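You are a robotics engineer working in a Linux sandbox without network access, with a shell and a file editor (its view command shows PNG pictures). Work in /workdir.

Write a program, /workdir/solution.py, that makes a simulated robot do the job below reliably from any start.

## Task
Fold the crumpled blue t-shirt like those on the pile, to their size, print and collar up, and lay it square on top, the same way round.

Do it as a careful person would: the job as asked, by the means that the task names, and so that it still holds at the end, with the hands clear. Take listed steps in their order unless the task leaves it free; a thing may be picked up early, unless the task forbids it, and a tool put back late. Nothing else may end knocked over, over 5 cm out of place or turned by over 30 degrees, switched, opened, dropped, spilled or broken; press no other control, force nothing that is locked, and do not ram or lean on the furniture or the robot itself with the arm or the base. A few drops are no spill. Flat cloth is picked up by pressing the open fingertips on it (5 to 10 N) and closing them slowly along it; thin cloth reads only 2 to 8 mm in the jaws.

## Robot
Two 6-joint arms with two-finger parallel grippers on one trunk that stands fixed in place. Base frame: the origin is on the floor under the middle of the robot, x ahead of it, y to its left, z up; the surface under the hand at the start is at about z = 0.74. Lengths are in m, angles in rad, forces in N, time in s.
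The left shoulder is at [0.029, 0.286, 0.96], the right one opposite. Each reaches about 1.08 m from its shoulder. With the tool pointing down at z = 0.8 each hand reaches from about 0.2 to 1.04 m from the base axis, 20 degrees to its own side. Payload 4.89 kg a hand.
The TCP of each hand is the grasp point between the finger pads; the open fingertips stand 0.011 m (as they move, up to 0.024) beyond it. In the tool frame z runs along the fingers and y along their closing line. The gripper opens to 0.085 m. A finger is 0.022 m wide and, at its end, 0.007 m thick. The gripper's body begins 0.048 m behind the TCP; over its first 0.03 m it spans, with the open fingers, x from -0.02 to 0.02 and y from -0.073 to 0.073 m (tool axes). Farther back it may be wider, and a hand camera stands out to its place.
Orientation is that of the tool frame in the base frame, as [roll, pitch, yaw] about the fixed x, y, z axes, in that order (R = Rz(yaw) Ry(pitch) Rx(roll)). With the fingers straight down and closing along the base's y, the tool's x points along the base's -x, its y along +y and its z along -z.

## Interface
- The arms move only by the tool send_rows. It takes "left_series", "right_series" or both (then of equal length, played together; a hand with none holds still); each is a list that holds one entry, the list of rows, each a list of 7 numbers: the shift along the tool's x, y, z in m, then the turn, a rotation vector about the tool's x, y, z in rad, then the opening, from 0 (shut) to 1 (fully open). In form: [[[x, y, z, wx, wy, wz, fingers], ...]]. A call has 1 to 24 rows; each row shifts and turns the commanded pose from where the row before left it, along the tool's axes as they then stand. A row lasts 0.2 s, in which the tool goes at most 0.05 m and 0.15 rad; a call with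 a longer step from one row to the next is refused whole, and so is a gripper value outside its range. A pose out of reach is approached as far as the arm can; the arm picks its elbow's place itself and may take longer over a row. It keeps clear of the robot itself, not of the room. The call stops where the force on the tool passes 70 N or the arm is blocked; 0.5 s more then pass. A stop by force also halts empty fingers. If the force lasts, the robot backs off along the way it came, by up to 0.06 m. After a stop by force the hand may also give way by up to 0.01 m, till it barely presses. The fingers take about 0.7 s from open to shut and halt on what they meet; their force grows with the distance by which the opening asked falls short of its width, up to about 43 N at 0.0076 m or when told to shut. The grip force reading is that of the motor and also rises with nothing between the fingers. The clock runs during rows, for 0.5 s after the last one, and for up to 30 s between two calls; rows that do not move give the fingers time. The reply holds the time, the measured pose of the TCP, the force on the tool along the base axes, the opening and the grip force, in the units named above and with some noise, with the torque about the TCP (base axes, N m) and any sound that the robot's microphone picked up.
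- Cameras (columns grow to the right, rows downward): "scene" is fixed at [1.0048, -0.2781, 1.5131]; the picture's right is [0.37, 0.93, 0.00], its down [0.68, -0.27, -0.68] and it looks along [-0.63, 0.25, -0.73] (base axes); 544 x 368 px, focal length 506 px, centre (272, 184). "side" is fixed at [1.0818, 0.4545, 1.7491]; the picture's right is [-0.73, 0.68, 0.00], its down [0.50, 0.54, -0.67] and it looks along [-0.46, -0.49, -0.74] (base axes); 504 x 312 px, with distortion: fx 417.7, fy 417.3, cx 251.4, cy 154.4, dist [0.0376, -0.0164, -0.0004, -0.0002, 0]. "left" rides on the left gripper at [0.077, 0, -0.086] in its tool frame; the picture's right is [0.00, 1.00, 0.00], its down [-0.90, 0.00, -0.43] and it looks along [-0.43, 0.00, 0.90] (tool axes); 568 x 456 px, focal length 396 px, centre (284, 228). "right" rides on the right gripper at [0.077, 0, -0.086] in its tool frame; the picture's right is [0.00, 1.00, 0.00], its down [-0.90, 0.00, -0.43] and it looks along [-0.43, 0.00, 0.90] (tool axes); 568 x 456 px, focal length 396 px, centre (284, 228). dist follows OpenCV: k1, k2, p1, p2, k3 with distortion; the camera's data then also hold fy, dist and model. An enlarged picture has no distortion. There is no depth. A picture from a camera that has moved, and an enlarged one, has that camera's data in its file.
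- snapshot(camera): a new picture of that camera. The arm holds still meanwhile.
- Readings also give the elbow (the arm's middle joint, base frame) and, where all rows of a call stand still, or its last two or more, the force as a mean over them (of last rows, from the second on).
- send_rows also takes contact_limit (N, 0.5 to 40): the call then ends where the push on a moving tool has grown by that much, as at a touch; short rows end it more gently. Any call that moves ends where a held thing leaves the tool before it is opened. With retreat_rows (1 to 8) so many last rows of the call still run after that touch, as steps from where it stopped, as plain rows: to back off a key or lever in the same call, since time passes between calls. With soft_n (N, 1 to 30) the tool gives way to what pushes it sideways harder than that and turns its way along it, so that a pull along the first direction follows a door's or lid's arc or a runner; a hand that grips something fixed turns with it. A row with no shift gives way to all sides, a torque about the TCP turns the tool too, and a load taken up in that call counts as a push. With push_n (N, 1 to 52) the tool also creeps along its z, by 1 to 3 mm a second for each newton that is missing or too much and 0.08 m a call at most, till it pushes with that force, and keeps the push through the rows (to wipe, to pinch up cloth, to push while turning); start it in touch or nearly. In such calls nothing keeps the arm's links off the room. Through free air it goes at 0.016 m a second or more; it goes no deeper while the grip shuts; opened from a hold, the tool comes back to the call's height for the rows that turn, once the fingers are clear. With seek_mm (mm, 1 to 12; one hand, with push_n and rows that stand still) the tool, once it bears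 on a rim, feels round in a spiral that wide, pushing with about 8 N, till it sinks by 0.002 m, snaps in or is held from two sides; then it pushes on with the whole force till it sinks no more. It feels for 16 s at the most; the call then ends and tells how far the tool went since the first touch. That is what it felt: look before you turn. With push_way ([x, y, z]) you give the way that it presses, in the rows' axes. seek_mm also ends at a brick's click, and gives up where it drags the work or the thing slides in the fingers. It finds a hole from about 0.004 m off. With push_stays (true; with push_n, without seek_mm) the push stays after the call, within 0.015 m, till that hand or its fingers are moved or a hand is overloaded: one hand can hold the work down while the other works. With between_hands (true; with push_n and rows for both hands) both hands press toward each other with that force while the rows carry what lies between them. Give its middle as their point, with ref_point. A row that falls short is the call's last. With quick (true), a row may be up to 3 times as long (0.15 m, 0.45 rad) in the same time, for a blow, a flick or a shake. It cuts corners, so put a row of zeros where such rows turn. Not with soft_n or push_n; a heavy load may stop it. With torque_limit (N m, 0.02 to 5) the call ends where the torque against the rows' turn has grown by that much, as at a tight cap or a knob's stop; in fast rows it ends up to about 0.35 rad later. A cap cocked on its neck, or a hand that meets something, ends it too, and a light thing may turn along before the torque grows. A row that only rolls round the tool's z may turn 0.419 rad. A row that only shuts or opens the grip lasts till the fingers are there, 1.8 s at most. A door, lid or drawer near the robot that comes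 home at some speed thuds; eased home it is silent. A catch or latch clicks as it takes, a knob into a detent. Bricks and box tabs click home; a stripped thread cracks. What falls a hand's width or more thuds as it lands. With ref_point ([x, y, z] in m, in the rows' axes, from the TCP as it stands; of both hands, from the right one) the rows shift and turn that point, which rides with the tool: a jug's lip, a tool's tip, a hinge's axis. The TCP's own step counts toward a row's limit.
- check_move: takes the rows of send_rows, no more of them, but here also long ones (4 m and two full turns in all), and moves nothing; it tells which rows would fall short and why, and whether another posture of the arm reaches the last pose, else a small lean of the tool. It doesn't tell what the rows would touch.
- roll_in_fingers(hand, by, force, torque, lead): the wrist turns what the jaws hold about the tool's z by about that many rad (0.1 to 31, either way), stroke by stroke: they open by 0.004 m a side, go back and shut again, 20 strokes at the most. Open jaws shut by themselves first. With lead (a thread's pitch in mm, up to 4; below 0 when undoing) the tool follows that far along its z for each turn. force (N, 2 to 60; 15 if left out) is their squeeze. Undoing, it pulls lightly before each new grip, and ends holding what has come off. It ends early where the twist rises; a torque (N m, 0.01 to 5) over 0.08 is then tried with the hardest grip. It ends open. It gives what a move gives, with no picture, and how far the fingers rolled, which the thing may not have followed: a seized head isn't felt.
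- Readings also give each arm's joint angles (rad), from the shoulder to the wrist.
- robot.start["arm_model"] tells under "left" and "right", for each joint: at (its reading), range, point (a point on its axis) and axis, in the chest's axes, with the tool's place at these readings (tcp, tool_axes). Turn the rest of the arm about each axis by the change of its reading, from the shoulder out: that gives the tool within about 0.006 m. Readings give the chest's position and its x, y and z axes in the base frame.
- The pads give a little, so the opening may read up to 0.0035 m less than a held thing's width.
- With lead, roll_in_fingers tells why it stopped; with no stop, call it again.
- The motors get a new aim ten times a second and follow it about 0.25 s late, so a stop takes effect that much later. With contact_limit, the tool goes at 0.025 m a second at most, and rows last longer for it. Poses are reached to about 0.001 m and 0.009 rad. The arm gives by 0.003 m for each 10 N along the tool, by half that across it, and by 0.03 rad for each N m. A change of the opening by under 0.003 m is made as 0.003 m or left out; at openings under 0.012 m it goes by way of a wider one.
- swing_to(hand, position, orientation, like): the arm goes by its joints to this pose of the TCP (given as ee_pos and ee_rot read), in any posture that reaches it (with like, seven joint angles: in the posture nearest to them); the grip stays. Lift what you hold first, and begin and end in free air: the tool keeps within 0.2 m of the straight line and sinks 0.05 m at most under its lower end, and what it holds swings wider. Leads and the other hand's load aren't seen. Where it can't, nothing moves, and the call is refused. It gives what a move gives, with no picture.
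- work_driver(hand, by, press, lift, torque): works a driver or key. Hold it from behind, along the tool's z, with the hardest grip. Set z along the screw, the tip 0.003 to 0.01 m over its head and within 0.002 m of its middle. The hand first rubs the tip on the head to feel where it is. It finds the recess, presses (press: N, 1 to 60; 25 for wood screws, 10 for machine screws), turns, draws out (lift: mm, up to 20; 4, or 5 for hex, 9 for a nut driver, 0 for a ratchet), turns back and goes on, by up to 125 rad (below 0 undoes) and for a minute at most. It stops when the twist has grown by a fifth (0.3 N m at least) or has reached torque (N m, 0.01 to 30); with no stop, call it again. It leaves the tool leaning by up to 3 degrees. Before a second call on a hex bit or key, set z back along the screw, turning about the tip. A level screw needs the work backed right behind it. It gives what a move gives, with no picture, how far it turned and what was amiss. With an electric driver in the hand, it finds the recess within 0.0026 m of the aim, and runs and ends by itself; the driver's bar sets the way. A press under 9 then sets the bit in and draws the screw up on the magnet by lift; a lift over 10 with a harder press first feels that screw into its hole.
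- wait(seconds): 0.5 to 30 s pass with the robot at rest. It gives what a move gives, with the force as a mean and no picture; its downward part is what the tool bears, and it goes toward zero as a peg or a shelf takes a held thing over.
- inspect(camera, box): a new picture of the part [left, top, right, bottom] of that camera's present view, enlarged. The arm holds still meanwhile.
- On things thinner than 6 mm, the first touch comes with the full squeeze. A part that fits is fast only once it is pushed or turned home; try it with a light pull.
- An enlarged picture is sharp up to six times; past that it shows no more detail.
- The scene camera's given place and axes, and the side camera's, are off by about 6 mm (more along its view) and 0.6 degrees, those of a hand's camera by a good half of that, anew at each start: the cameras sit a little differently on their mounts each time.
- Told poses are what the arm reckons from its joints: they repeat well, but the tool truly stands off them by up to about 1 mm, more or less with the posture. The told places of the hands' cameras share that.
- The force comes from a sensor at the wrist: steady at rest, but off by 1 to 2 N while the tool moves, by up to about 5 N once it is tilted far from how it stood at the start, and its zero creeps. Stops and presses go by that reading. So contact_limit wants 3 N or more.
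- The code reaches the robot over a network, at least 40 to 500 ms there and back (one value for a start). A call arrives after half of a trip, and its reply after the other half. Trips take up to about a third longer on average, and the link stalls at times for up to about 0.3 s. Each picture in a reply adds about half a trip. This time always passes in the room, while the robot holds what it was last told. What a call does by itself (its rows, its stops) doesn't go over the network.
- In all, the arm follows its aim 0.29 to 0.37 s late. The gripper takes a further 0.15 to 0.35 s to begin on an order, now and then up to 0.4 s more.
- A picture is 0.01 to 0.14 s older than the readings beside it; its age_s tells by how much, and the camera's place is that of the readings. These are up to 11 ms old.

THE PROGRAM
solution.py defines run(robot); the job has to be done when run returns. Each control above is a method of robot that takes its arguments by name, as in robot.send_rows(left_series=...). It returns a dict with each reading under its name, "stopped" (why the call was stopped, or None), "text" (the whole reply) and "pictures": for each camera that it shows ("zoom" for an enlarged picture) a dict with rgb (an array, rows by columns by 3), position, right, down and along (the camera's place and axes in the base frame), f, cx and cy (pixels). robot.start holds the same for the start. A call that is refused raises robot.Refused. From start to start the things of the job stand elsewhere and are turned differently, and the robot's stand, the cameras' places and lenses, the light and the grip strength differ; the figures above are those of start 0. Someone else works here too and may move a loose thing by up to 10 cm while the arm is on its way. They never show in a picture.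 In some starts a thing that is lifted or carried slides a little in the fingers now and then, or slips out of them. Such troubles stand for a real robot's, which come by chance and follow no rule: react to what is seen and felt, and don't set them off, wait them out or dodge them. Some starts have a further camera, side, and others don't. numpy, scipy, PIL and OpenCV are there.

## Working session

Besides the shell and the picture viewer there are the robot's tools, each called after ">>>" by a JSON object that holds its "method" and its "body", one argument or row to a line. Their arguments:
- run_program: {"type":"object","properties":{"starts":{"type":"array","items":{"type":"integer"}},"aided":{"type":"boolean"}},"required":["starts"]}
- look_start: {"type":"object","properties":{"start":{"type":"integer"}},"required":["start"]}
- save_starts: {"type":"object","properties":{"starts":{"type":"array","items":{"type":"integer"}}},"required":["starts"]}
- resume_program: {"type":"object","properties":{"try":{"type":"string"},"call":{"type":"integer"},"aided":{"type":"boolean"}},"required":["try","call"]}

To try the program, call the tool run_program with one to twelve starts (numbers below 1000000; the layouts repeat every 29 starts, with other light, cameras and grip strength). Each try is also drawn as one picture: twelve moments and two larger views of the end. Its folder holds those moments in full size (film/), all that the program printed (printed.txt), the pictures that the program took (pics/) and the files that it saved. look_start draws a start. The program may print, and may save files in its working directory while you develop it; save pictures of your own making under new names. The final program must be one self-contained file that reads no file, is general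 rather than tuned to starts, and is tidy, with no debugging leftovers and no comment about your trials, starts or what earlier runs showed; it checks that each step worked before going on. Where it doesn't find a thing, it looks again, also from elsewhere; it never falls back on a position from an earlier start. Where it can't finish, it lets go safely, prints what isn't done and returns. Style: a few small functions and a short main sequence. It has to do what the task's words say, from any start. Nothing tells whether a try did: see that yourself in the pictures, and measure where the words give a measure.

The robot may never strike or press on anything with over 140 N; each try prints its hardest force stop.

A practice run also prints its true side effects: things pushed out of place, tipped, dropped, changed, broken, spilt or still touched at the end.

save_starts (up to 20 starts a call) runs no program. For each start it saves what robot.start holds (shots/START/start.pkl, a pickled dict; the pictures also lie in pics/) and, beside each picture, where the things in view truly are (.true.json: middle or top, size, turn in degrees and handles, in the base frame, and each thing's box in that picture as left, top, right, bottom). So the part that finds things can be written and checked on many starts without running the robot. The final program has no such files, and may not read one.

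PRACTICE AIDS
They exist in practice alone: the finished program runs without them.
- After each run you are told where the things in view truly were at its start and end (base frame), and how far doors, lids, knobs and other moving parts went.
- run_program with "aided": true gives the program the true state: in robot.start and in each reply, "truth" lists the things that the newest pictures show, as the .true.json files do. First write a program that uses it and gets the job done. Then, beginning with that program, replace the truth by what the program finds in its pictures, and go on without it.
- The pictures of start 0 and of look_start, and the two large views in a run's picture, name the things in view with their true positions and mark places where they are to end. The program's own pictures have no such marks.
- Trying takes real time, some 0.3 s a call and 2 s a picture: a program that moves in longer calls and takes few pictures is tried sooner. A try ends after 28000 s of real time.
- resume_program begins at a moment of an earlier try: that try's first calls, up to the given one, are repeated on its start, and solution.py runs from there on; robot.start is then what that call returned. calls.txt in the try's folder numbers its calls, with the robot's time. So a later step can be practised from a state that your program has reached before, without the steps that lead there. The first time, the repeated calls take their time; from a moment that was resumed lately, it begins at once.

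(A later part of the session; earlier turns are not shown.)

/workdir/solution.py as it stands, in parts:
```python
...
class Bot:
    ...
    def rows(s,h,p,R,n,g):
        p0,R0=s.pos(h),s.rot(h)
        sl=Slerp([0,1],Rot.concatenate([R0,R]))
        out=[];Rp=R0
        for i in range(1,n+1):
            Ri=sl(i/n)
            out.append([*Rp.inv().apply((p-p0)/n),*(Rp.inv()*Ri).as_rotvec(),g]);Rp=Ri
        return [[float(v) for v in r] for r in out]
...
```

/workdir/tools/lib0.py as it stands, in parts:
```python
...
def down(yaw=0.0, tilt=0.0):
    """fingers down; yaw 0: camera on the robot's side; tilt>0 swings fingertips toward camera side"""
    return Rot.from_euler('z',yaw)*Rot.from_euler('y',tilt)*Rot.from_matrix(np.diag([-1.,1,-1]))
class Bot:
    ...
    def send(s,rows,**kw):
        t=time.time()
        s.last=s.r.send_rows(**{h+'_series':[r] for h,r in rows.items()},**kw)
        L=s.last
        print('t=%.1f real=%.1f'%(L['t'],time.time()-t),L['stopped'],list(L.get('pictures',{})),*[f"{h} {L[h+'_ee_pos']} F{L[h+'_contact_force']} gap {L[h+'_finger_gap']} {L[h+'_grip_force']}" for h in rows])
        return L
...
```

>>> {"method": "run_program", "body": {
  "starts": [1,2,3,6,9,14,17,19,21,22,25,27]
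}}

```text
start 1: the program ran to its end; ended at 7 s after 9 calls; force stops 0; side effects: none; picture: runs/005_start1/film.png
truly, at the start (base frame, m): blue t-shirt middle [0.74, 0.055, 0.766], its own corners (two of the hem, then the upper outer ends) [[0.683, 0.041, 0.746], [0.716, 0.083, 0.742], [0.745, 0.021, 0.741], [0.76, 0.2, 0.747]], the middle of its top edge [0.786, 0.088, 0.742], 21% lying open; folded blue t-shirt middle [0.811, -0.243, 0.771], turned -104.0 degrees; folded blue t-shirt middle [0.807, -0.254, 0.75], turned -106.0 degrees
truly, at the end (base frame, m): blue t-shirt middle [0.74, 0.055, 0.766], its own corners (two of the hem, then the upper outer ends) [[0.683, 0.041, 0.746], [0.716, 0.083, 0.742], [0.745, 0.021, 0.741], [0.76, 0.2, 0.747]], the middle of its top edge [0.786, 0.088, 0.742], 21% lying open
wall 1798080453.8328276
t=2.5 real=1.4 None [] left [0.4489, 0.33, 1.3596] F[0.6, -0.2, 0.0] gap 0.0852 0.0 right [0.4494, -0.3603, 1.3597] F[0.0, 0.2, 0.3] gap 0.0852 0.0
snap left real=0.6
snap right real=0.6
t=4.1 real=0.7 None [] left [0.4012, 0.2999, 1.4496] F[0.2, 0.5, -0.8] gap 0.0852 0.1 right [0.401, -0.3298, 1.4501] F[1.3, -0.1, 0.9] gap 0.0852 0.0
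snap left real=0.6
snap right real=0.6
t=6.3 real=1.2 None [] left [0.5492, 0.2999, 1.3016] F[-0.8, -0.4, 0.5] gap 0.0852 0.0 right [0.5495, -0.3291, 1.3015] F[-1.7, 1.0, -2.3] gap 0.0852 0.0
snap left real=0.7
snap right real=0.6
wall 1798080460.8015382

start 2: the program ran to its end; ended at 8 s after 9 calls; force stops 0; side effects: none; picture: runs/005_start2/film.png
truly, at the start (base frame, m): blue t-shirt middle [0.439, 0.058, 0.766], its own corners (two of the hem, then the upper outer ends) [[0.38, 0.057, 0.746], [0.422, 0.091, 0.742], [0.436, 0.023, 0.741], [0.492, 0.194, 0.747]], the middle of its top edge [0.491, 0.079, 0.742], 20% lying open; folded blue t-shirt middle [0.537, -0.308, 0.771], turned -87.0 degrees; folded blue t-shirt middle [0.536, -0.315, 0.75], turned -90.0 degrees
truly, at the end (base frame, m): blue t-shirt middle [0.439, 0.058, 0.766], its own corners (two of the hem, then the upper outer ends) [[0.38, 0.057, 0.746], [0.422, 0.091, 0.742], [0.436, 0.023, 0.741], [0.492, 0.194, 0.747]], the middle of its top edge [0.491, 0.079, 0.742], 20% lying open
wall 1798080432.6756842
t=2.8 real=2.2 None [] left [0.45, 0.3301, 1.3596] F[-0.2, 0.5, 0.0] gap 0.0853 0.0 right [0.45, -0.3592, 1.3593] F[-0.3, 0.7, 0.0] gap 0.0853 0.0
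snap left real=0.7
snap right real=0.8
t=4.5 real=1.1 None [] left [0.4013, 0.3003, 1.4503] F[3.0, 1.6, -0.5] gap 0.0853 0.1 right [0.4005, -0.3303, 1.4498] F[0.1, 0.6, -0.6] gap 0.0853 0.1
snap left real=0.7
snap right real=0.7
t=7.7 real=2.1 None [] left [0.5484, 0.2993, 1.3016] F[-3.2, -0.9, 0.2] gap 0.0853 0.1 right [0.5486, -0.3292, 1.3024] F[0.2, -0.7, 0.0] gap 0.0853 0.0
snap left real=0.8
snap right real=0.6
wall 1798080442.3174765

start 3: the program ran to its end; ended at 8 s after 9 calls; force stops 0; side effects: none; picture: runs/005_start3/film.png
truly, at the start (base frame, m): blue t-shirt middle [0.562, 0.18, 0.766], its own corners (two of the hem, then the upper outer ends) [[0.504, 0.168, 0.746], [0.538, 0.209, 0.742], [0.566, 0.146, 0.741], [0.588, 0.324, 0.747]], the middle of its top edge [0.609, 0.211, 0.742], 20% lying open; folded blue t-shirt middle [0.678, -0.175, 0.771], turned -64.0 degrees; folded blue t-shirt middle [0.68, -0.183, 0.75], turned -67.0 degrees
truly, at the end (base frame, m): blue t-shirt middle [0.562, 0.18, 0.766], its own corners (two of the hem, then the upper outer ends) [[0.504, 0.168, 0.746], [0.538, 0.209, 0.742], [0.566, 0.146, 0.741], [0.588, 0.324, 0.747]], the middle of its top edge [0.609, 0.211, 0.742], 20% lying open
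wall 1798080428.7304637
t=3.1 real=2.4 None [] left [0.4499, 0.3292, 1.3591] F[0.0, 0.1, 0.2] gap 0.0851 0.0 right [0.4493, -0.3602, 1.3599] F[0.1, 0.0, -0.1] gap 0.0851 0.0
snap left real=1.0
snap right real=1.2
t=5.1 real=1.5 None [] left [0.4, 0.3002, 1.4508] F[-0.2, -0.4, -0.2] gap 0.0851 0.0 right [0.4007, -0.3295, 1.4499] F[1.2, -0.4, -0.5] gap 0.0851 0.1
snap left real=0.8
snap right real=0.6
t=7.5 real=1.3 None [] left [0.5502, 0.3, 1.299] F[1.7, 0.4, 0.2] gap 0.0851 0.0 right [0.5495, -0.3293, 1.2992] F[-1.0, -0.8, -0.6] gap 0.0851 0.1
snap left real=0.7
snap right real=0.6
wall 1798080438.8591921

start 6: the program ran to its end; ended at 9 s after 9 calls; force stops 0; side effects: none; picture: runs/005_start6/film.png
truly, at the start (base frame, m): blue t-shirt middle [0.716, -0.032, 0.766], its own corners (two of the hem, then the upper outer ends) [[0.656, -0.035, 0.746], [0.697, 0.0, 0.742], [0.713, -0.067, 0.741], [0.765, 0.105, 0.747]], the middle of its top edge [0.767, -0.01, 0.742], 20% lying open; folded blue t-shirt middle [0.839, -0.382, 0.771], turned -114.0 degrees; folded blue t-shirt middle [0.834, -0.383, 0.75], turned -117.0 degrees
truly, at the end (base frame, m): blue t-shirt middle [0.716, -0.032, 0.766], its own corners (two of the hem, then the upper outer ends) [[0.656, -0.035, 0.746], [0.697, 0.0, 0.742], [0.713, -0.067, 0.741], [0.765, 0.105, 0.747]], the middle of its top edge [0.767, -0.01, 0.742], 20% lying open
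wall 1798080455.460994
t=2.6 real=1.6 None [] left [0.4491, 0.3293, 1.3599] F[0.1, -0.1, -0.4] gap 0.0853 0.0 right [0.4502, -0.3597, 1.3602] F[-0.2, -0.9, -0.4] gap 0.0853 0.0
snap left real=0.6
snap right real=0.6
t=4.7 real=0.8 None [] left [0.4015, 0.3, 1.4501] F[0.5, 0.2, -1.1] gap 0.0853 0.1 right [0.4003, -0.3304, 1.4498] F[0.3, -1.6, 0.0] gap 0.0853 0.1
snap left real=0.6
snap right real=0.8
t=8.2 real=2.3 None [] left [0.5481, 0.2999, 1.3017] F[0.5, -0.4, 0.4] gap 0.0853 0.0 right [0.5492, -0.3297, 1.3019] F[0.4, 0.7, -2.3] gap 0.0853 0.0
snap left real=0.7
snap right real=0.7
wall 1798080464.3393502

start 9: the program ran to its end; ended at 8 s after 9 calls; force stops 0; side effects: none; picture: runs/005_start9/film.png
truly, at the start (base frame, m): blue t-shirt middle [0.648, -0.204, 0.766], its own corners (two of the hem, then the upper outer ends) [[0.599, -0.238, 0.746], [0.615, -0.186, 0.742], [0.665, -0.235, 0.741], [0.617, -0.061, 0.747]], the middle of its top edge [0.68, -0.158, 0.742], 21% lying open; folded blue t-shirt middle [0.725, -0.483, 0.771], turned -62.0 degrees; folded blue t-shirt middle [0.728, -0.49, 0.75], turned -65.0 degrees
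truly, at the end (base frame, m): blue t-shirt middle [0.648, -0.204, 0.766], its own corners (two of the hem, then the upper outer ends) [[0.599, -0.238, 0.746], [0.615, -0.186, 0.742], [0.665, -0.235, 0.741], [0.617, -0.061, 0.747]], the middle of its top edge [0.68, -0.158, 0.742], 21% lying open
wall 1798080432.9801025
t=2.5 real=2.2 None [] left [0.4494, 0.3301, 1.3596] F[-0.5, 0.4, -0.9] gap 0.085 0.0 right [0.45, -0.3599, 1.3604] F[0.1, 0.1, 0.2] gap 0.085 0.0
snap left real=0.7
snap right real=0.7
t=4.3 real=1.2 None [] left [0.4011, 0.3, 1.4502] F[0.0, 0.4, 0.0] gap 0.085 0.1 right [0.4014, -0.33, 1.4493] F[0.9, 0.4, 0.1] gap 0.085 0.0
snap left real=0.7
snap right real=1.0
t=7.0 real=1.7 None [] left [0.5501, 0.2997, 1.3009] F[0.4, 0.1, -0.3] gap 0.085 0.0 right [0.5492, -0.3301, 1.3002] F[-1.1, -0.5, 0.3] gap 0.085 0.1
snap left real=0.8
snap right real=0.6
wall 1798080442.614443

start 14: the program ran to its end; ended at 8 s after 9 calls; force stops 0; side effects: none; picture: runs/005_start14/film.png
truly, at the start (base frame, m): blue t-shirt middle [0.649, 0.317, 0.766], its own corners (two of the hem, then the upper outer ends) [[0.589, 0.319, 0.746], [0.633, 0.35, 0.742], [0.644, 0.282, 0.741], [0.709, 0.45, 0.747]], the middle of its top edge [0.702, 0.335, 0.742], 20% lying open; folded blue t-shirt middle [0.67, -0.111, 0.771], turned -71.0 degrees; folded blue t-shirt middle [0.672, -0.114, 0.75], turned -74.0 degrees
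truly, at the end (base frame, m): blue t-shirt middle [0.649, 0.317, 0.766], its own corners (two of the hem, then the upper outer ends) [[0.589, 0.319, 0.746], [0.633, 0.35, 0.742], [0.644, 0.282, 0.741], [0.709, 0.45, 0.747]], the middle of its top edge [0.702, 0.335, 0.742], 20% lying open
wall 1798080432.172926
t=3.0 real=2.4 None [] left [0.4493, 0.3303, 1.36] F[0.0, 0.2, 0.0] gap 0.0853 0.0 right [0.4497, -0.3603, 1.3595] F[0.6, 0.5, 0.0] gap 0.0853 0.1
snap left real=0.7
snap right real=0.7
t=4.8 real=1.0 None [] left [0.3996, 0.3003, 1.4496] F[-1.5, 0.3, -1.3] gap 0.0853 0.0 right [0.4012, -0.3296, 1.4511] F[-0.5, 0.2, 0.1] gap 0.0853 0.1
snap left real=0.6
snap right real=0.8
t=7.3 real=1.5 None [] left [0.5502, 0.2994, 1.3002] F[1.4, 0.9, 0.7] gap 0.0853 0.0 right [0.5501, -0.33, 1.3004] F[1.9, -0.7, -0.2] gap 0.0853 0.0
snap left real=0.7
snap right real=0.7
wall 1798080441.297959

start 17: the program ran to its end; ended at 8 s after 9 calls; force stops 0; side effects: none; picture: runs/005_start17/film.png
truly, at the start (base frame, m): blue t-shirt middle [0.419, -0.06, 0.766], its own corners (two of the hem, then the upper outer ends) [[0.361, -0.075, 0.746], [0.393, -0.032, 0.742], [0.424, -0.094, 0.741], [0.437, 0.085, 0.747]], the middle of its top edge [0.464, -0.027, 0.742], 20% lying open; folded blue t-shirt middle [0.443, -0.481, 0.771], turned -63.0 degrees; folded blue t-shirt middle [0.446, -0.488, 0.75], turned -65.0 degrees
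truly, at the end (base frame, m): blue t-shirt middle [0.419, -0.06, 0.766], its own corners (two of the hem, then the upper outer ends) [[0.361, -0.075, 0.746], [0.393, -0.032, 0.742], [0.424, -0.094, 0.741], [0.437, 0.085, 0.747]], the middle of its top edge [0.464, -0.027, 0.742], 20% lying open
wall 1798080432.8500667
t=2.5 real=2.1 None [] left [0.4491, 0.3303, 1.3593] F[-0.2, -0.1, -0.4] gap 0.0851 0.1 right [0.4495, -0.3601, 1.3596] F[-0.8, -0.8, -0.3] gap 0.0851 0.1
snap left real=0.7
snap right real=0.6
t=4.1 real=0.8 None [] left [0.4012, 0.3, 1.4498] F[0.3, -0.4, 0.5] gap 0.0851 0.1 right [0.4011, -0.3302, 1.4499] F[-1.2, -0.3, -0.8] gap 0.0851 0.0
snap left real=0.6
snap right real=0.7
t=7.2 real=1.7 None [] left [0.5485, 0.2994, 1.3011] F[-0.3, 0.3, -1.2] gap 0.0851 0.0 right [0.5482, -0.3295, 1.3016] F[0.5, -1.3, 0.0] gap 0.0851 0.0
snap left real=0.8
snap right real=0.6
wall 1798080441.4739125

start 19: the program ran to its end; ended at 7 s after 9 calls; force stops 0; side effects: none; picture: runs/005_start19/film.png
truly, at the start (base frame, m): blue t-shirt middle [0.569, -0.249, 0.766], its own corners (two of the hem, then the upper outer ends) [[0.521, -0.284, 0.746], [0.536, -0.232, 0.742], [0.587, -0.279, 0.741], [0.533, -0.107, 0.747]], the middle of its top edge [0.599, -0.202, 0.742], 20% lying open; folded blue t-shirt middle [0.587, -0.627, 0.771], turned -101.0 degrees; folded blue t-shirt middle [0.583, -0.64, 0.75], turned -104.0 degrees
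truly, at the end (base frame, m): blue t-shirt middle [0.569, -0.249, 0.766], its own corners (two of the hem, then the upper outer ends) [[0.521, -0.284, 0.746], [0.536, -0.232, 0.742], [0.587, -0.279, 0.741], [0.533, -0.107, 0.747]], the middle of its top edge [0.599, -0.202, 0.742], 20% lying open
wall 1798080432.196482
t=2.7 real=2.3 None [] left [0.45, 0.3296, 1.3602] F[0.2, -0.4, -0.1] gap 0.0853 0.1 right [0.4505, -0.3591, 1.3597] F[-0.4, 0.2, 0.4] gap 0.0853 0.1
snap left real=0.6
snap right real=0.6
t=4.2 real=1.0 None [] left [0.4009, 0.3, 1.4502] F[-0.3, -0.1, -0.1] gap 0.0853 0.1 right [0.4007, -0.3316, 1.4505] F[0.6, -0.8, -0.4] gap 0.0853 0.1
snap left real=0.6
snap right real=0.6
t=6.3 real=1.7 None [] left [0.5497, 0.2996, 1.3009] F[-0.1, -0.2, 0.3] gap 0.0853 0.1 right [0.5491, -0.3293, 1.3007] F[0.9, -0.3, 0.8] gap 0.0853 0.1
snap left real=0.8
snap right real=0.5
wall 1798080440.9861937

start 21: the program ran to its end; ended at 8 s after 9 calls; force stops 0; side effects: none; picture: runs/005_start21/film.png
truly, at the start (base frame, m): blue t-shirt middle [0.462, -0.048, 0.766], its own corners (two of the hem, then the upper outer ends) [[0.406, -0.069, 0.746], [0.435, -0.023, 0.742], [0.471, -0.082, 0.741], [0.467, 0.098, 0.747]], the middle of its top edge [0.504, -0.011, 0.742], 21% lying open; folded blue t-shirt middle [0.443, -0.344, 0.771], turned -89.0 degrees; folded blue t-shirt middle [0.441, -0.352, 0.75], turned -92.0 degrees
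truly, at the end (base frame, m): blue t-shirt middle [0.462, -0.048, 0.766], its own corners (two of the hem, then the upper outer ends) [[0.406, -0.069, 0.746], [0.435, -0.023, 0.742], [0.471, -0.082, 0.741], [0.467, 0.098, 0.747]], the middle of its top edge [0.504, -0.011, 0.742], 21% lying open
wall 1798080460.2959812
t=2.3 real=1.5 None [] left [0.4496, 0.3302, 1.3601] F[-0.1, -0.2, 0.1] gap 0.0852 0.0 right [0.4501, -0.3593, 1.3601] F[-0.2, -0.5, -0.6] gap 0.0852 0.1
snap left real=0.7
snap right real=0.6
t=5.1 real=1.2 None [] left [0.4021, 0.2994, 1.4492] F[-0.8, -0.1, -0.4] gap 0.0852 0.0 right [0.4003, -0.3295, 1.4507] F[-0.5, -1.1, 0.3] gap 0.0852 0.0
snap left real=0.8
snap right real=0.8
t=7.6 real=1.3 None [] left [0.5488, 0.3, 1.3006] F[-1.1, -0.2, 1.9] gap 0.0852 0.1 right [0.5483, -0.3298, 1.3] F[-1.1, 1.7, 0.1] gap 0.0852 0.1
snap left real=0.6
snap right real=0.6
wall 1798080468.4612648

start 22: the program ran to its end; ended at 8 s after 9 calls; force stops 0; side effects: none; picture: runs/005_start22/film.png
truly, at the start (base frame, m): blue t-shirt middle [0.843, 0.167, 0.766], its own corners (two of the hem, then the upper outer ends) [[0.787, 0.187, 0.746], [0.838, 0.204, 0.742], [0.828, 0.136, 0.741], [0.94, 0.276, 0.747]], the middle of its top edge [0.899, 0.169, 0.742], 20% lying open; folded blue t-shirt middle [0.616, -0.104, 0.771], turned -123.0 degrees; folded blue t-shirt middle [0.617, -0.107, 0.75], turned -125.0 degrees
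truly, at the end (base frame, m): blue t-shirt middle [0.843, 0.167, 0.766], its own corners (two of the hem, then the upper outer ends) [[0.787, 0.187, 0.746], [0.838, 0.204, 0.742], [0.828, 0.136, 0.741], [0.94, 0.276, 0.747]], the middle of its top edge [0.899, 0.169, 0.742], 20% lying open
wall 1798080458.1883905
t=2.5 real=1.6 None [] left [0.4499, 0.3301, 1.3597] F[0.8, 0.1, -1.2] gap 0.0853 0.0 right [0.4503, -0.3604, 1.3593] F[0.1, 0.4, 0.0] gap 0.0853 0.0
snap left real=0.7
snap right real=0.8
t=5.1 real=1.5 None [] left [0.4018, 0.3001, 1.4502] F[-0.6, 0.6, 0.1] gap 0.0853 0.1 right [0.4022, -0.3299, 1.4502] F[0.1, -1.5, 0.3] gap 0.0853 0.0
snap left real=0.9
snap right real=0.6
t=7.5 real=1.3 None [] left [0.5496, 0.2995, 1.3024] F[-0.3, -0.8, -0.3] gap 0.0853 0.1 right [0.5492, -0.3297, 1.3005] F[-1.3, 2.3, -0.6] gap 0.0853 0.0
snap left real=0.7
snap right real=0.6
wall 1798080466.8009503

start 25: the program ran to its end; ended at 8 s after 9 calls; force stops 0; side effects: none; picture: runs/005_start25/film.png
truly, at the start (base frame, m): blue t-shirt middle [0.381, -0.059, 0.766], its own corners (two of the hem, then the upper outer ends) [[0.323, -0.075, 0.746], [0.355, -0.032, 0.742], [0.387, -0.093, 0.741], [0.396, 0.087, 0.747]], the middle of its top edge [0.425, -0.025, 0.742], 20% lying open; folded blue t-shirt middle [0.43, -0.389, 0.771], turned -80.0 degrees; folded blue t-shirt middle [0.433, -0.39, 0.75], turned -83.0 degrees
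truly, at the end (base frame, m): blue t-shirt middle [0.381, -0.059, 0.766], its own corners (two of the hem, then the upper outer ends) [[0.323, -0.075, 0.746], [0.355, -0.032, 0.742], [0.387, -0.093, 0.741], [0.396, 0.087, 0.747]], the middle of its top edge [0.425, -0.025, 0.742], 20% lying open
wall 1798080456.8392591
t=2.5 real=1.6 None [] left [0.45, 0.3308, 1.3596] F[0.0, 0.0, 0.1] gap 0.0851 0.0 right [0.4507, -0.3601, 1.3604] F[0.2, 0.1, -0.4] gap 0.0851 0.0
snap left real=0.6
snap right real=0.7
t=4.8 real=1.3 None [] left [0.4016, 0.2994, 1.4502] F[-0.2, 0.1, -0.9] gap 0.0851 0.0 right [0.4001, -0.3295, 1.4502] F[1.3, 1.3, -0.2] gap 0.0851 0.1
snap left real=0.6
snap right real=0.5
t=8.1 real=1.7 None [] left [0.5484, 0.3006, 1.3008] F[-0.6, 0.4, 0.4] gap 0.0851 0.0 right [0.5498, -0.33, 1.3001] F[-1.9, -1.6, 0.2] gap 0.0851 0.0
snap left real=0.7
snap right real=0.5
wall 1798080465.0042477

start 27: the program ran to its end; ended at 11 s after 9 calls; force stops 0; side effects: none; picture: runs/005_start27/film.png
truly, at the start (base frame, m): blue t-shirt middle [0.561, -0.326, 0.766], its own corners (two of the hem, then the upper outer ends) [[0.502, -0.331, 0.746], [0.541, -0.295, 0.742], [0.56, -0.361, 0.741], [0.604, -0.186, 0.747]], the middle of its top edge [0.611, -0.302, 0.742], 20% lying open; folded blue t-shirt middle [0.685, -0.603, 0.771], turned -70.0 degrees; folded blue t-shirt middle [0.688, -0.606, 0.75], turned -73.0 degrees
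truly, at the end (base frame, m): blue t-shirt middle [0.561, -0.326, 0.766], its own corners (two of the hem, then the upper outer ends) [[0.502, -0.331, 0.746], [0.541, -0.295, 0.742], [0.56, -0.361, 0.741], [0.604, -0.186, 0.747]], the middle of its top edge [0.611, -0.302, 0.742], 20% lying open
wall 1798080454.6154473
t=2.8 real=1.6 None [] left [0.4501, 0.3298, 1.3598] F[-0.1, -0.4, -0.1] gap 0.0852 0.0 right [0.4503, -0.3601, 1.3596] F[0.8, -0.2, -0.1] gap 0.0852 0.0
snap left real=0.8
snap right real=0.7
t=5.4 real=0.9 None [] left [0.4009, 0.2997, 1.45] F[-0.5, 0.0, 0.7] gap 0.0852 0.0 right [0.4013, -0.3295, 1.4502] F[1.3, 1.0, -0.9] gap 0.0852 0.1
snap left real=0.9
snap right real=0.8
t=9.4 real=1.8 None [] left [0.5485, 0.2995, 1.3012] F[1.0, 0.0, -1.5] gap 0.0852 0.1 right [0.5491, -0.3306, 1.3007] F[-0.2, -0.9, 1.0] gap 0.0852 0.0
snap left real=0.8
snap right real=0.9
wall 1798080463.7197866
```

```bash
cd /workdir; grep wall runs/*/printed.txt
```

```text
runs/005_start1/printed.txt:wall 1798080453.8328276
runs/005_start1/printed.txt:wall 1798080460.8015382
runs/005_start14/printed.txt:wall 1798080432.172926
runs/005_start14/printed.txt:wall 1798080441.297959
runs/005_start17/printed.txt:wall 1798080432.8500667
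runs/005_start17/printed.txt:wall 1798080441.4739125
runs/005_start19/printed.txt:wall 1798080432.196482
runs/005_start19/printed.txt:wall 1798080440.9861937
runs/005_start2/printed.txt:wall 1798080432.6756842
runs/005_start2/printed.txt:wall 1798080442.3174765
runs/005_start21/printed.txt:wall 1798080460.2959812
runs/005_start21/printed.txt:wall 1798080468.4612648
runs/005_start22/printed.txt:wall 1798080458.1883905
runs/005_start22/printed.txt:wall 1798080466.8009503
runs/005_start25/printed.txt:wall 1798080456.8392591
runs/005_start25/printed.txt:wall 1798080465.0042477
runs/005_start27/printed.txt:wall 1798080454.6154473
runs/005_start27/printed.txt:wall 1798080463.7197866
runs/005_start3/printed.txt:wall 1798080428.7304637
runs/005_start3/printed.txt:wall 1798080438.8591921
runs/005_start6/printed.txt:wall 1798080455.460994
runs/005_start6/printed.txt:wall 1798080464.3393502
runs/005_start9/printed.txt:wall 1798080432.9801025
runs/005_start9/printed.txt:wall 1798080442.614443
```

```bash
cd /workdir; ls runs/005_start1/pics; cat > tools/ortho.py <<'E'
import numpy as np,cv2,json
def load(f):
    d=json.load(open(f[:-4]+'.json'));d={k:(np.array(v) if isinstance(v,list) else v) for k,v in d.items()}
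    d['rgb']=cv2.imread(f)[:,:,::-1].copy();return d
def project(p,P):
    d=np.asarray(P)-p['position'];z=d@p['along']
    return np.stack([p['cx']+p['f']*(d@p['right'])/z,p['cy']+p['f']*(d@p['down'])/z],-1)
def ortho(p,res=0.004,z=0.74,x0=0.1,x1=1.5,y0=-1.1,y1=1.1):
    xs=np.arange(x1,x0,-res);ys=np.arange(y1,y0,-res)
    X,Y=np.meshgrid(xs,ys,indexing='ij')
    uv=project(p,np.stack([X,Y,np.full_like(X,z)],-1)).astype(np.float32)
    return cv2.remap(p['rgb'],uv[...,0],uv[...,1],cv2.INTER_LINEAR)
E
cat > /tmp/a.py <<'E'
import sys;sys.path.insert(0,'/workdir/tools')
from ortho import *
import glob
ims=[]
for s in [1, 2, 3, 6, 9, 14, 17, 19, 21, 22, 25, 27]:
    fs=sorted(glob.glob(f'/workdir/runs/005_start{s}/pics/*.png'))[4:]
    os_=[ortho(load(f),0.005) for f in fs[:4]]
    im=np.max(os_,0).copy()
    for x in np.arange(0.2,1.5,0.2): cv2.line(im,(0,int((1.5-x)/.005)),(440,int((1.5-x)/.005)),(255,0,0),1)
    for y in np.arange(-1,1.1,0.2): cv2.line(im,(int((1.1-y)/.005),0),(int((1.1-y)/.005),280),(255,0,0) if abs(y)>.01 else (0,255,0),1)
    cv2.putText(im,str(s),(5,25),0,0.9,(255,255,0),2)
    ims.append(im)
cv2.imwrite('/workdir/view/a.png',np.vstack([np.hstack(ims[i:i+4]) for i in range(0,12,4)])[:,:,::-1])
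E
python /tmp/a.py
```

```text
000_left.json
000_left.png
000_right.json
000_right.png
000_scene.json
000_scene.png
000_side.json
000_side.png
002_left.json
002_left.png
003_right.json
003_right.png
005_left.json
005_left.png
006_right.json
006_right.png
009_left.json
009_left.png
010_right.json
010_right.png
```

View /workdir/view/a.png

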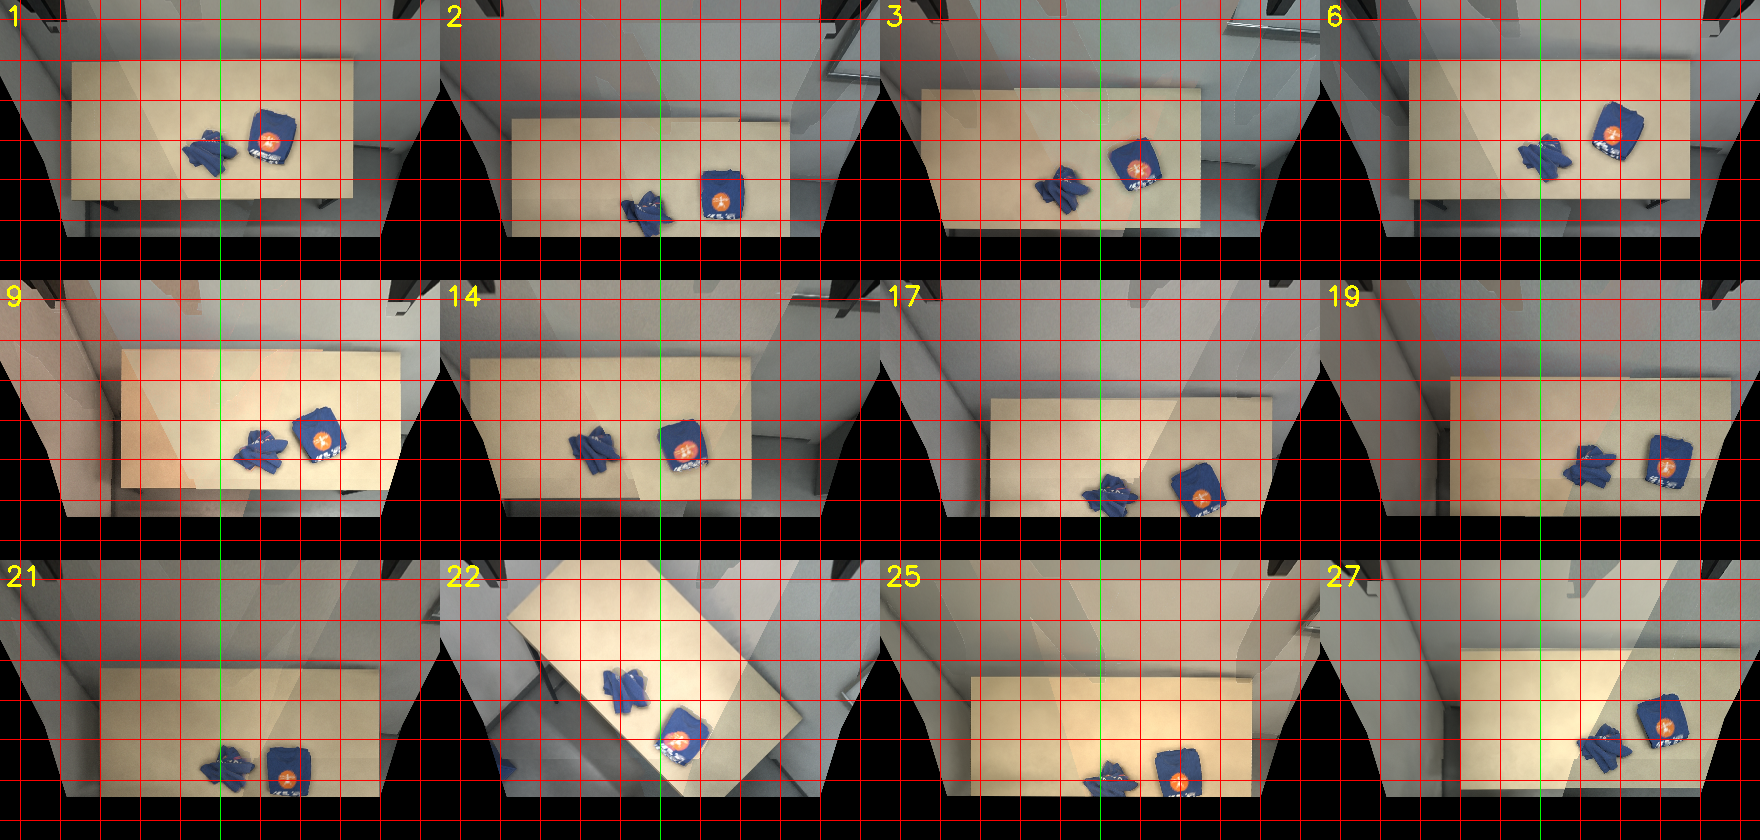

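```bash
cd /workdir; cat > /tmp/a.py <<'E'
import sys;sys.path.insert(0,'/workdir/tools')
from ortho import *
import pickle
ims=[]
for s in [0,4,5,7,8,10,11,12,13,15,16,18,20,23,24,26,28]:
    d=pickle.load(open(f'/workdir/shots/{s}/start.pkl','rb'))
    os_=[ortho(p,0.007) for p in d['pictures'].values()]
    im=np.max(os_,0).copy()
    for x in np.arange(0.2,1.5,0.2): cv2.line(im,(0,int((1.5-x)/.007)),(440,int((1.5-x)/.007)),(255,0,0),1)
    for y in np.arange(-1,1.1,0.2): cv2.line(im,(int((1.1-y)/.007),0),(int((1.1-y)/.007),280),(255,0,0) if abs(y)>.01 else (0,255,0),1)
    cv2.putText(im,str(s),(5,25),0,0.9,(255,255,0),2)
    ims.append(im)
while len(ims)%5: ims.append(ims[0]*0)
cv2.imwrite('/workdir/view/a.png',np.vstack([np.hstack(ims[i:i+5]) for i in range(0,len(ims),5)])[:,:,::-1])
E
python /tmp/a.py
cat > tools/kin.py <<'E'
import numpy as np,pickle
from scipy.spatial.transform import Rotation as Rot
from scipy.optimize import least_squares
D=pickle.load(open('/workdir/shots/0/start.pkl','rb'))
M=D['arm_model'];CH=np.array([0,0,0.96])
def fk(h,q,pts=False):
    m=M[h];R=np.eye(3);t=np.zeros(3);P=[]
    for i in range(7):
        a=np.array(m['axis'][i]);p=np.array(m['point'][i])
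        P.append(R@p+t+CH)
        if not a.any(): continue
        Ri=Rot.from_rotvec(a*(q[i]-m['at'][i])).as_matrix()
        t=t+R@(p-Ri@p);R=R@Ri
    out=R@np.array(m['tcp'])+t+CH,R@np.array(m['tool_axes']).T
    return (*out,np.array(P)) if pts else out
def ik(h,p,R,q0=None):
    m=M[h];q0=np.array(m['at'] if q0 is None else q0);idx=[0,1,3,4,5,6];rg=np.array(m['range'])[idx]
    def full(x): q=q0.copy();q[idx]=x;return q
    def f(x):
        pp,RR=fk(h,full(x));return np.r_[pp-p,0.3*Rot.from_matrix(RR.T@R).as_rotvec()]
    r=least_squares(f,np.clip(q0[idx],rg[:,0]+1e-3,rg[:,1]-1e-3),bounds=(rg[:,0],rg[:,1]),max_nfev=60)
    return full(r.x),np.linalg.norm(r.fun)
if __name__=='__main__':
    import sys;sys.path.insert(0,'/workdir/tools')
    from lib0 import down
    for z,tilt in [(0.75,0),(0.75,-0.5),(1.1,0),(1.3,0),(1.4,0),(1.4,-0.6),(1.55,-1.0),(1.55,-1.57)]:
        out=[]
        for x in np.arange(0.3,1.25,0.05):
            q,e=ik('left',np.array([x,0.42,z]),down(0,tilt).as_matrix())
            if e<1e-3: out.append(round(x,2))
        print(z,tilt,out[0] if out else None,out[-1] if out else None)
E
python tools/kin.py
```

```text
0.75 0 0.35 0.95
0.75 -0.5 0.45 1.05
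1.1 0 0.3 0.85
1.3 0 0.3 0.7
1.4 0 0.3 0.6
1.4 -0.6 0.35 0.85
1.55 -1.0 0.4 0.8
1.55 -1.57 0.45 0.95
```

View /workdir/view/a.png

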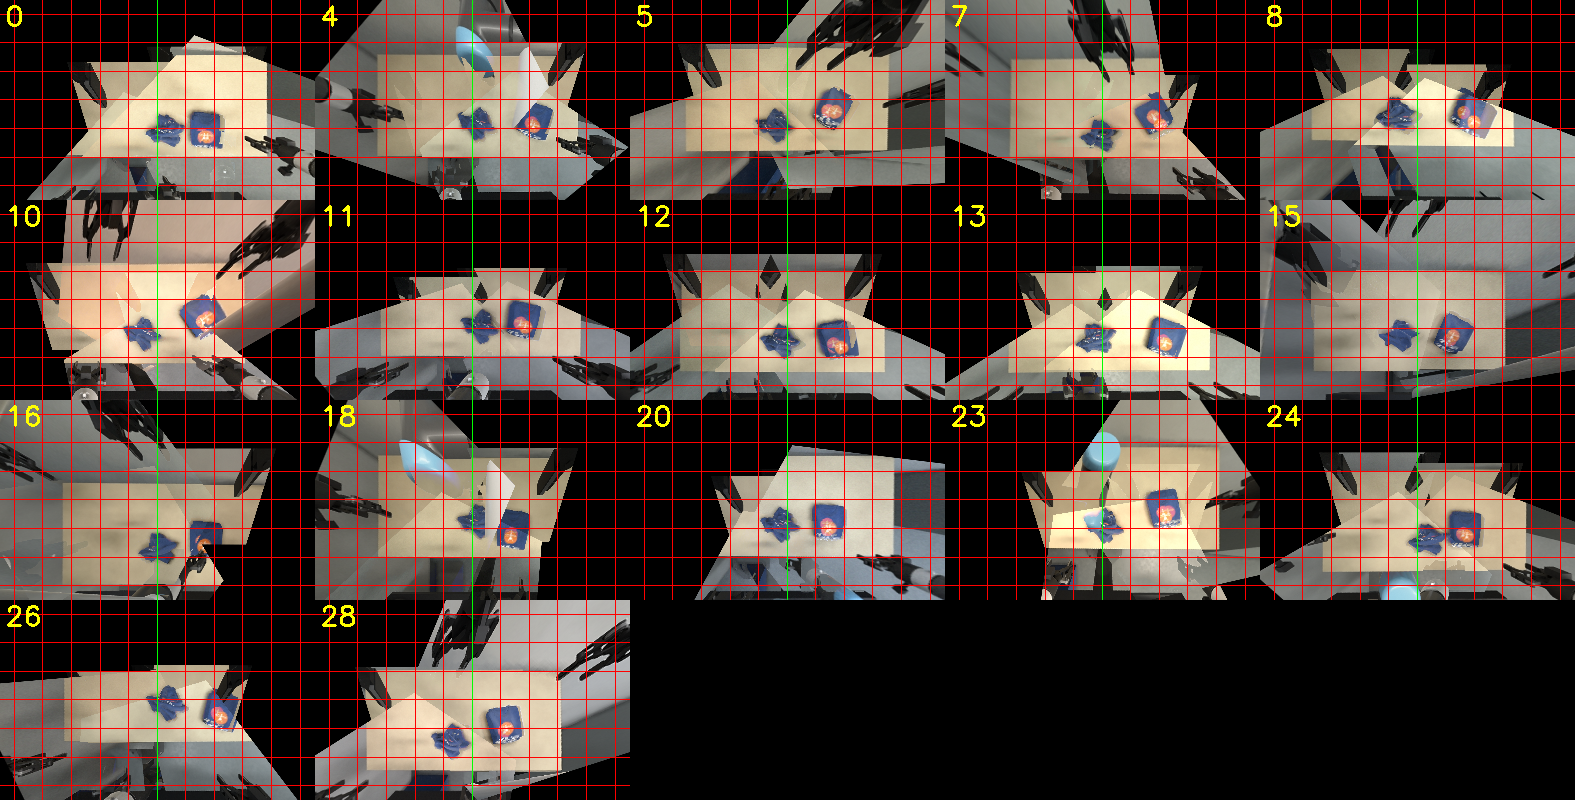

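```bash
cd /workdir; cat > tools/dev.py <<'E'
import time as _time, pickle as _pickle
class Spy:
    """development wrapper: logs every call (and the truth when aided) to log.txt"""
    def __init__(s, robot):
        s._r=robot; s.start=robot.start; s.Refused=robot.Refused; s.f=open('log.txt','a'); s.n=0; s.truth=None; s.t0=_time.time()
        s._truth(robot.start)
    def _truth(s,r):
        for th in r.get('truth') or []:
            if th['name']=='blue t-shirt':
                s.truth=th; s.log('      truth own',th['own_corners'],'neck',th['neck'],'open',th['lies_open'],'top',th['top_z'],{k:v for k,v in th.items() if k not in('name','centre','corners','top_z','own_corners','lies_open','neck','box')})
    def log(s,*a): print(*a,file=s.f,flush=True)
    def __getattr__(s,name):
        fn=getattr(s._r,name)
        def call(**kw):
            t=_time.time(); r=fn(**kw); s.n+=1
            opt={k:v for k,v in kw.items() if not k.endswith('series')}
            hs=[h for h in('left','right') if h+'_series' in kw or kw.get('hand')==h]
            txt=' | '.join(f"{h[0].upper()} {r[h+'_ee_pos']} F{r[h+'_contact_force']} gap {r[h+'_finger_gap']} {r[h+'_grip_force']}" for h in hs if h+'_ee_pos' in r)
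            n=[len(kw[h+'_series'][0]) for h in hs if h+'_series' in kw]
            s.log(f"#{s.n} t={r.get('t')} real={_time.time()-t:.0f}/{_time.time()-s.t0:.0f} {name} {n[:1] or ''} {opt or ''} {'STOP:'+str(r['stopped']) if r.get('stopped') else ''} {txt}")
            extra=[l for l in r.get('text','').split('\n') if l and not l.startswith(('t:','left_','right_','chest','left joints','right joints'))]
            if extra: s.log('      note',' / '.join(extra)[:400])
            s._truth(r)
            return r
        return call
E
cat > tools/lib1.py <<'E'
import numpy as np, cv2
from scipy.spatial.transform import Rotation as Rot, Slerp
HANDS=('left','right'); TZ=0.74
def down(yaw=0.0, lean=(0,0)):
    """fingers down; yaw 0: camera on the robot's side; lean: horizontal vector (rad) toward which the fingertips swing"""
    return Rot.from_rotvec([lean[1],-lean[0],0])*Rot.from_euler('z',yaw)*Rot.from_matrix(np.diag([-1.,1,-1]))
def unit(v): v=np.asarray(v,float); return v/np.linalg.norm(v)
def at(xy,z): return np.array([xy[0],xy[1],z])
class Bot:
    def __init__(s,robot):
        s.r=robot; s.last=robot.start
        s.open={h:(robot.start[h+'_finger_gap']/0.085 if robot.start[h+'_grip_force']<5 else 0.0) for h in HANDS}
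        s.open={h:min(1,v) for h,v in s.open.items()}
    def pos(s,h): return np.array(s.last[h+'_ee_pos'])
    def rot(s,h): return Rot.from_euler('xyz',s.last[h+'_ee_rot'])
    def force(s,h): return np.array(s.last.get(h+'_mean force',s.last[h+'_contact_force']))
    def go(s,*ways,speed=0.24,**kw):
        """ways: dicts hand -> (pos, rot, opening), trailing items optional"""
        hands=[h for h in HANDS if any(h in w for w in ways)]
        cur={h:(s.pos(h),s.rot(h),s.open[h]) for h in hands}; rows={h:[] for h in hands}
        turn=0.42 if kw.get('quick') else 0.14
        for w in ways:
            goal={h:tuple(c if g is None else g for c,g in zip(cur[h],(*w.get(h,()),None,None,None))) for h in hands}
            n=max(max(np.linalg.norm(goal[h][0]-cur[h][0])/(w.get('speed',speed)*0.2),(cur[h][1].inv()*goal[h][1]).magnitude()/turn) for h in hands)
            n=max(int(np.ceil(n)),w.get('rows',1))
            for h in hands:
                (p0,R0,g0),(p1,R1,g1)=cur[h],goal[h]
                w_=(R0.inv()*R1).as_rotvec()/n
                for i in range(n):
                    Ri=R0*Rot.from_rotvec(w_*i)
                    rows[h].append([float(v) for v in (*Ri.inv().apply((np.array(p1)-p0)/n),*w_,g0+(g1-g0)*(i+1)/n)])
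            cur={h:(np.array(goal[h][0],float),*goal[h][1:]) for h in hands}
        for i in range(0,len(rows[hands[0]]),24):
            s.last=s.r.send_rows(**{h+'_series':[rows[h][i:i+24]] for h in hands},**kw)
            if s.last['stopped']: break
        for h in hands: s.open[h]=cur[h][2]
        return s.last
    def snap(s,c):
        return s.r.snapshot(camera=c)['pictures'][c]
def project(p,P):
    d=np.asarray(P)-p['position'];z=d@p['along']
    return np.stack([p['cx']+p['f']*(d@p['right'])/z,p['cy']+p['f']*(d@p['down'])/z],-1)
def unproject(p,uv,z=TZ):
    uv=np.asarray(uv,float)
    d=p['along']+(uv[...,:1]-p['cx'])/p['f']*p['right']+(uv[...,1:]-p['cy'])/p['f']*p['down']
    return (p['position']+d*(z-p['position'][2])/d[...,2:])[...,:2]
def blue(rgb):
    a=cv2.GaussianBlur(rgb.astype(np.float32),(0,0),0.8)
    return (a[...,2]-a[...,0])/(a[...,2]+a[...,0]+10)>0.17
def yaw_for(d):
    """yaw in (-pi/2,pi/2] at which the fingers close along d"""
    y=np.arctan2(d[1],d[0])-np.pi/2
    return (y+np.pi/2)%np.pi-np.pi/2
def pinch(b,picks,gap=0.045,top=0.008,push=7,rows=4,hover=0.08):
    """picks: hand -> (xy, yaw)"""
    b.go({h:(at(xy,TZ+0.024+hover),down(y),gap/0.085) for h,(xy,y) in picks.items()},
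         {h:(at(xy,TZ+0.024+top),) for h,(xy,y) in picks.items()})
    b.go({**{h:() for h in picks},'rows':4},{**{h:(None,None,0.0) for h in picks},'rows':rows},push_n=push)
E
cat tools/lib1.py tools/dev.py > solution.py; cat >> solution.py <<'E'
def cams(b):
    b.snap('scene'); b.snap('side')
def run(robot):
    robot=Spy(robot); b=Bot(robot)
    th=robot.truth; c=np.array(th['centre'][:2]); tip=np.array(th['own_corners'][3][:2])
    v=int(round(b.pos('left')[0]*1e4))%3
    robot.log('variant',v)
    out=unit(tip-c)
    d=out if v!=1 else np.array([-out[1],out[0]])
    b.go({'right':([0.55,-0.45,1.1],down())})
    pinch(b,{'left':(tip-out*(0.015 if v!=2 else 0.025),yaw_for(d))},rows=(4,2,1)[v])
    b.snap('left')
    x=0.62;y=c[1]+0.1
    b.go({'left':(at(b.pos('left'),0.95),)},{'left':([x,y+0.05,1.56],down(0,(1.0,0)))},{'right':([0.45,y-0.45,1.05],down(1.2,(0,0.8))),'rows':3})
    cams(b); b.snap('right')
    b.go({'left':([x,y+0.05,1.45],)},{'left':([x,y+0.40,1.10],down(0,(0.2,0))),'right':([x-0.05,y-0.02,1.2],down(0,(-0.3,0)))})
    p=b.snap('right'); cams(b)
    own=np.array(robot.truth['own_corners']); far=own[np.argmax(np.linalg.norm(own-b.pos('left'),axis=1))][:2]
    out=unit(far-b.pos('left')[:2])
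    pinch(b,{'right':(far-out*0.018,yaw_for(out if v!=1 else [-out[1],out[0]]))},rows=(4,2,1)[v])
    b.snap('right')
    m=y+0.1
    b.go({'right':(at(b.pos('right'),0.85),)},{'left':([0.55,m+0.3,1.25],down(np.pi/2 if v!=1 else 0)),'right':([0.55,m-0.3,1.25],down())},{'left':(),'rows':3})
    cams(b)
    for half in np.arange(0.32,0.43,0.015):
        b.go({'left':([0.55,m+half,1.25],),'right':([0.55,m-half,1.25],)},{'left':(),'right':(),'rows':2})
        if b.force('right')[1]-b.force('left')[1]>6: break
    cams(b)
    half-=0.01
    two=lambda x,z,g=None:{'left':([x,m+half,z],None,g),'right':([x,m-half,z],None,g)}
    b.go(two(0.5,1.2),two(0.85,0.85),two(0.88,0.78))
    cams(b)
    b.go(two(0.88,0.78,0.6),two(0.88,0.9),{'left':([0.55,m+0.2,1.35],down(),1),'right':([0.55,m-0.2,1.35],down(),1)})
    b.snap('left');b.snap('right');cams(b)
E
```

```text
(no output)
```

>>> {"method": "run_program", "body": {
  "starts": [0,11,12,15,20,24],
  "aided": true
}}

```text
start 0: the program ran to its end; ended at 51 s after 37 calls; force stops 0; side effects: none; picture: runs/006_start0/film.png
truly, at the start (base frame, m): blue t-shirt middle [0.599, -0.056, 0.766], its own corners (two of the hem, then the upper outer ends) [[0.547, -0.086, 0.746], [0.567, -0.036, 0.742], [0.613, -0.088, 0.741], [0.579, 0.088, 0.747]], the middle of its top edge [0.634, -0.013, 0.742], 20% lying open; folded blue t-shirt middle [0.606, -0.32, 0.771], turned -93.0 degrees; folded blue t-shirt middle [0.603, -0.331, 0.75], turned -96.0 degrees
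truly, at the end (base frame, m): blue t-shirt middle [0.662, 0.555, 0.757], its own corners (two of the hem, then the upper outer ends) [[0.572, 0.586, 0.748], [0.613, 0.43, 0.742], [0.613, 0.615, 0.741], [0.905, 0.577, 0.783]], the middle of its top edge [0.665, 0.561, 0.783], 29% lying open

start 11: the program ran to its end; ended at 54 s after 30 calls; force stops 1, the hardest at 70 N; side effects: visitor tee is still touched; picture: runs/006_start11/film.png
truly, at the start (base frame, m): blue t-shirt middle [0.621, -0.065, 0.766], its own corners (two of the hem, then the upper outer ends) [[0.562, -0.066, 0.746], [0.604, -0.032, 0.742], [0.618, -0.1, 0.741], [0.674, 0.071, 0.747]], the middle of its top edge [0.673, -0.045, 0.742], 20% lying open; folded blue t-shirt middle [0.665, -0.344, 0.771], turned -101.0 degrees; folded blue t-shirt middle [0.662, -0.358, 0.75], turned -103.0 degrees
truly, at the end (base frame, m): blue t-shirt middle [0.838, 0.053, 0.75], its own corners (two of the hem, then the upper outer ends) [[0.723, 0.026, 0.764], [0.881, -0.21, 0.751], [0.721, -0.022, 0.741], [0.896, 0.248, 0.751]], the middle of its top edge [0.758, 0.229, 0.744], 49% lying open; folded blue t-shirt middle [0.665, -0.344, 0.771], turned -101.0 degrees; folded blue t-shirt middle [0.662, -0.358, 0.75], turned -103.0 degrees

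start 12: the program ran to its end; ended at 57 s after 37 calls; force stops 0; side effects: none; picture: runs/006_start12/film.png
truly, at the start (base frame, m): blue t-shirt middle [0.528, 0.049, 0.766], its own corners (two of the hem, then the upper outer ends) [[0.47, 0.035, 0.746], [0.504, 0.077, 0.742], [0.533, 0.015, 0.741], [0.55, 0.194, 0.747]], the middle of its top edge [0.574, 0.081, 0.742], 20% lying open; folded blue t-shirt middle [0.544, -0.306, 0.771], turned -78.0 degrees; folded blue t-shirt middle [0.546, -0.307, 0.75], turned -81.0 degrees
truly, at the end (base frame, m): blue t-shirt middle [0.615, 0.68, 0.761], its own corners (two of the hem, then the upper outer ends) [[0.511, 0.709, 0.755], [0.556, 0.624, 0.741], [0.467, 0.641, 0.741], [0.893, 0.678, 0.753]], the middle of its top edge [0.623, 0.61, 0.742], 30% lying open

start 15: the program ran to its end; ended at 49 s after 37 calls; force stops 0; side effects: visitor tee on the floor; picture: runs/006_start15/film.png
truly, at the start (base frame, m): blue t-shirt middle [0.556, 0.119, 0.766], its own corners (two of the hem, then the upper outer ends) [[0.5, 0.098, 0.746], [0.529, 0.144, 0.742], [0.564, 0.085, 0.741], [0.562, 0.265, 0.747]], the middle of its top edge [0.598, 0.155, 0.742], 21% lying open; folded blue t-shirt middle [0.557, -0.24, 0.771], turned -117.0 degrees; folded blue t-shirt middle [0.551, -0.242, 0.75], turned -120.0 degrees
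truly, at the end (base frame, m):

start 20: the program ran to its end; ended at 68 s after 37 calls; force stops 0; side effects: visitor tee on the floor; picture: runs/006_start20/film.png
truly, at the start (base frame, m): blue t-shirt middle [0.637, 0.047, 0.766], its own corners (two of the hem, then the upper outer ends) [[0.578, 0.04, 0.746], [0.616, 0.078, 0.742], [0.637, 0.012, 0.741], [0.677, 0.188, 0.747]], the middle of its top edge [0.687, 0.073, 0.742], 20% lying open; folded blue t-shirt middle [0.657, -0.275, 0.771], turned -91.0 degrees; folded blue t-shirt middle [0.655, -0.285, 0.75], turned -94.0 degrees
truly, at the end (base frame, m): blue t-shirt middle [0.872, 0.726, 0.021], its own corners (two of the hem, then the upper outer ends) [[0.89, 0.625, 0.018], [0.957, 0.606, 0.002], [0.851, 0.629, 0.015], [0.898, 0.877, 0.035]], the middle of its top edge [0.927, 0.754, 0.049], 27% lying open

start 24: the program ran to its end; ended at 63 s after 37 calls; force stops 0; side effects: none; picture: runs/006_start24/film.png
truly, at the start (base frame, m): blue t-shirt middle [0.534, -0.08, 0.766], its own corners (two of the hem, then the upper outer ends) [[0.483, -0.111, 0.746], [0.502, -0.061, 0.742], [0.548, -0.112, 0.741], [0.511, 0.064, 0.747]], the middle of its top edge [0.568, -0.036, 0.742], 20% lying open; folded blue t-shirt middle [0.6, -0.321, 0.771], turned -92.0 degrees; folded blue t-shirt middle [0.598, -0.331, 0.75], turned -94.0 degrees
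truly, at the end (base frame, m): blue t-shirt middle [0.76, -0.279, 0.773], its own corners (two of the hem, then the upper outer ends) [[0.716, -0.309, 0.782], [0.79, -0.336, 0.765], [0.75, -0.303, 0.741], [0.53, -0.226, 0.782]], the middle of its top edge [0.686, -0.262, 0.783], 27% lying open
```

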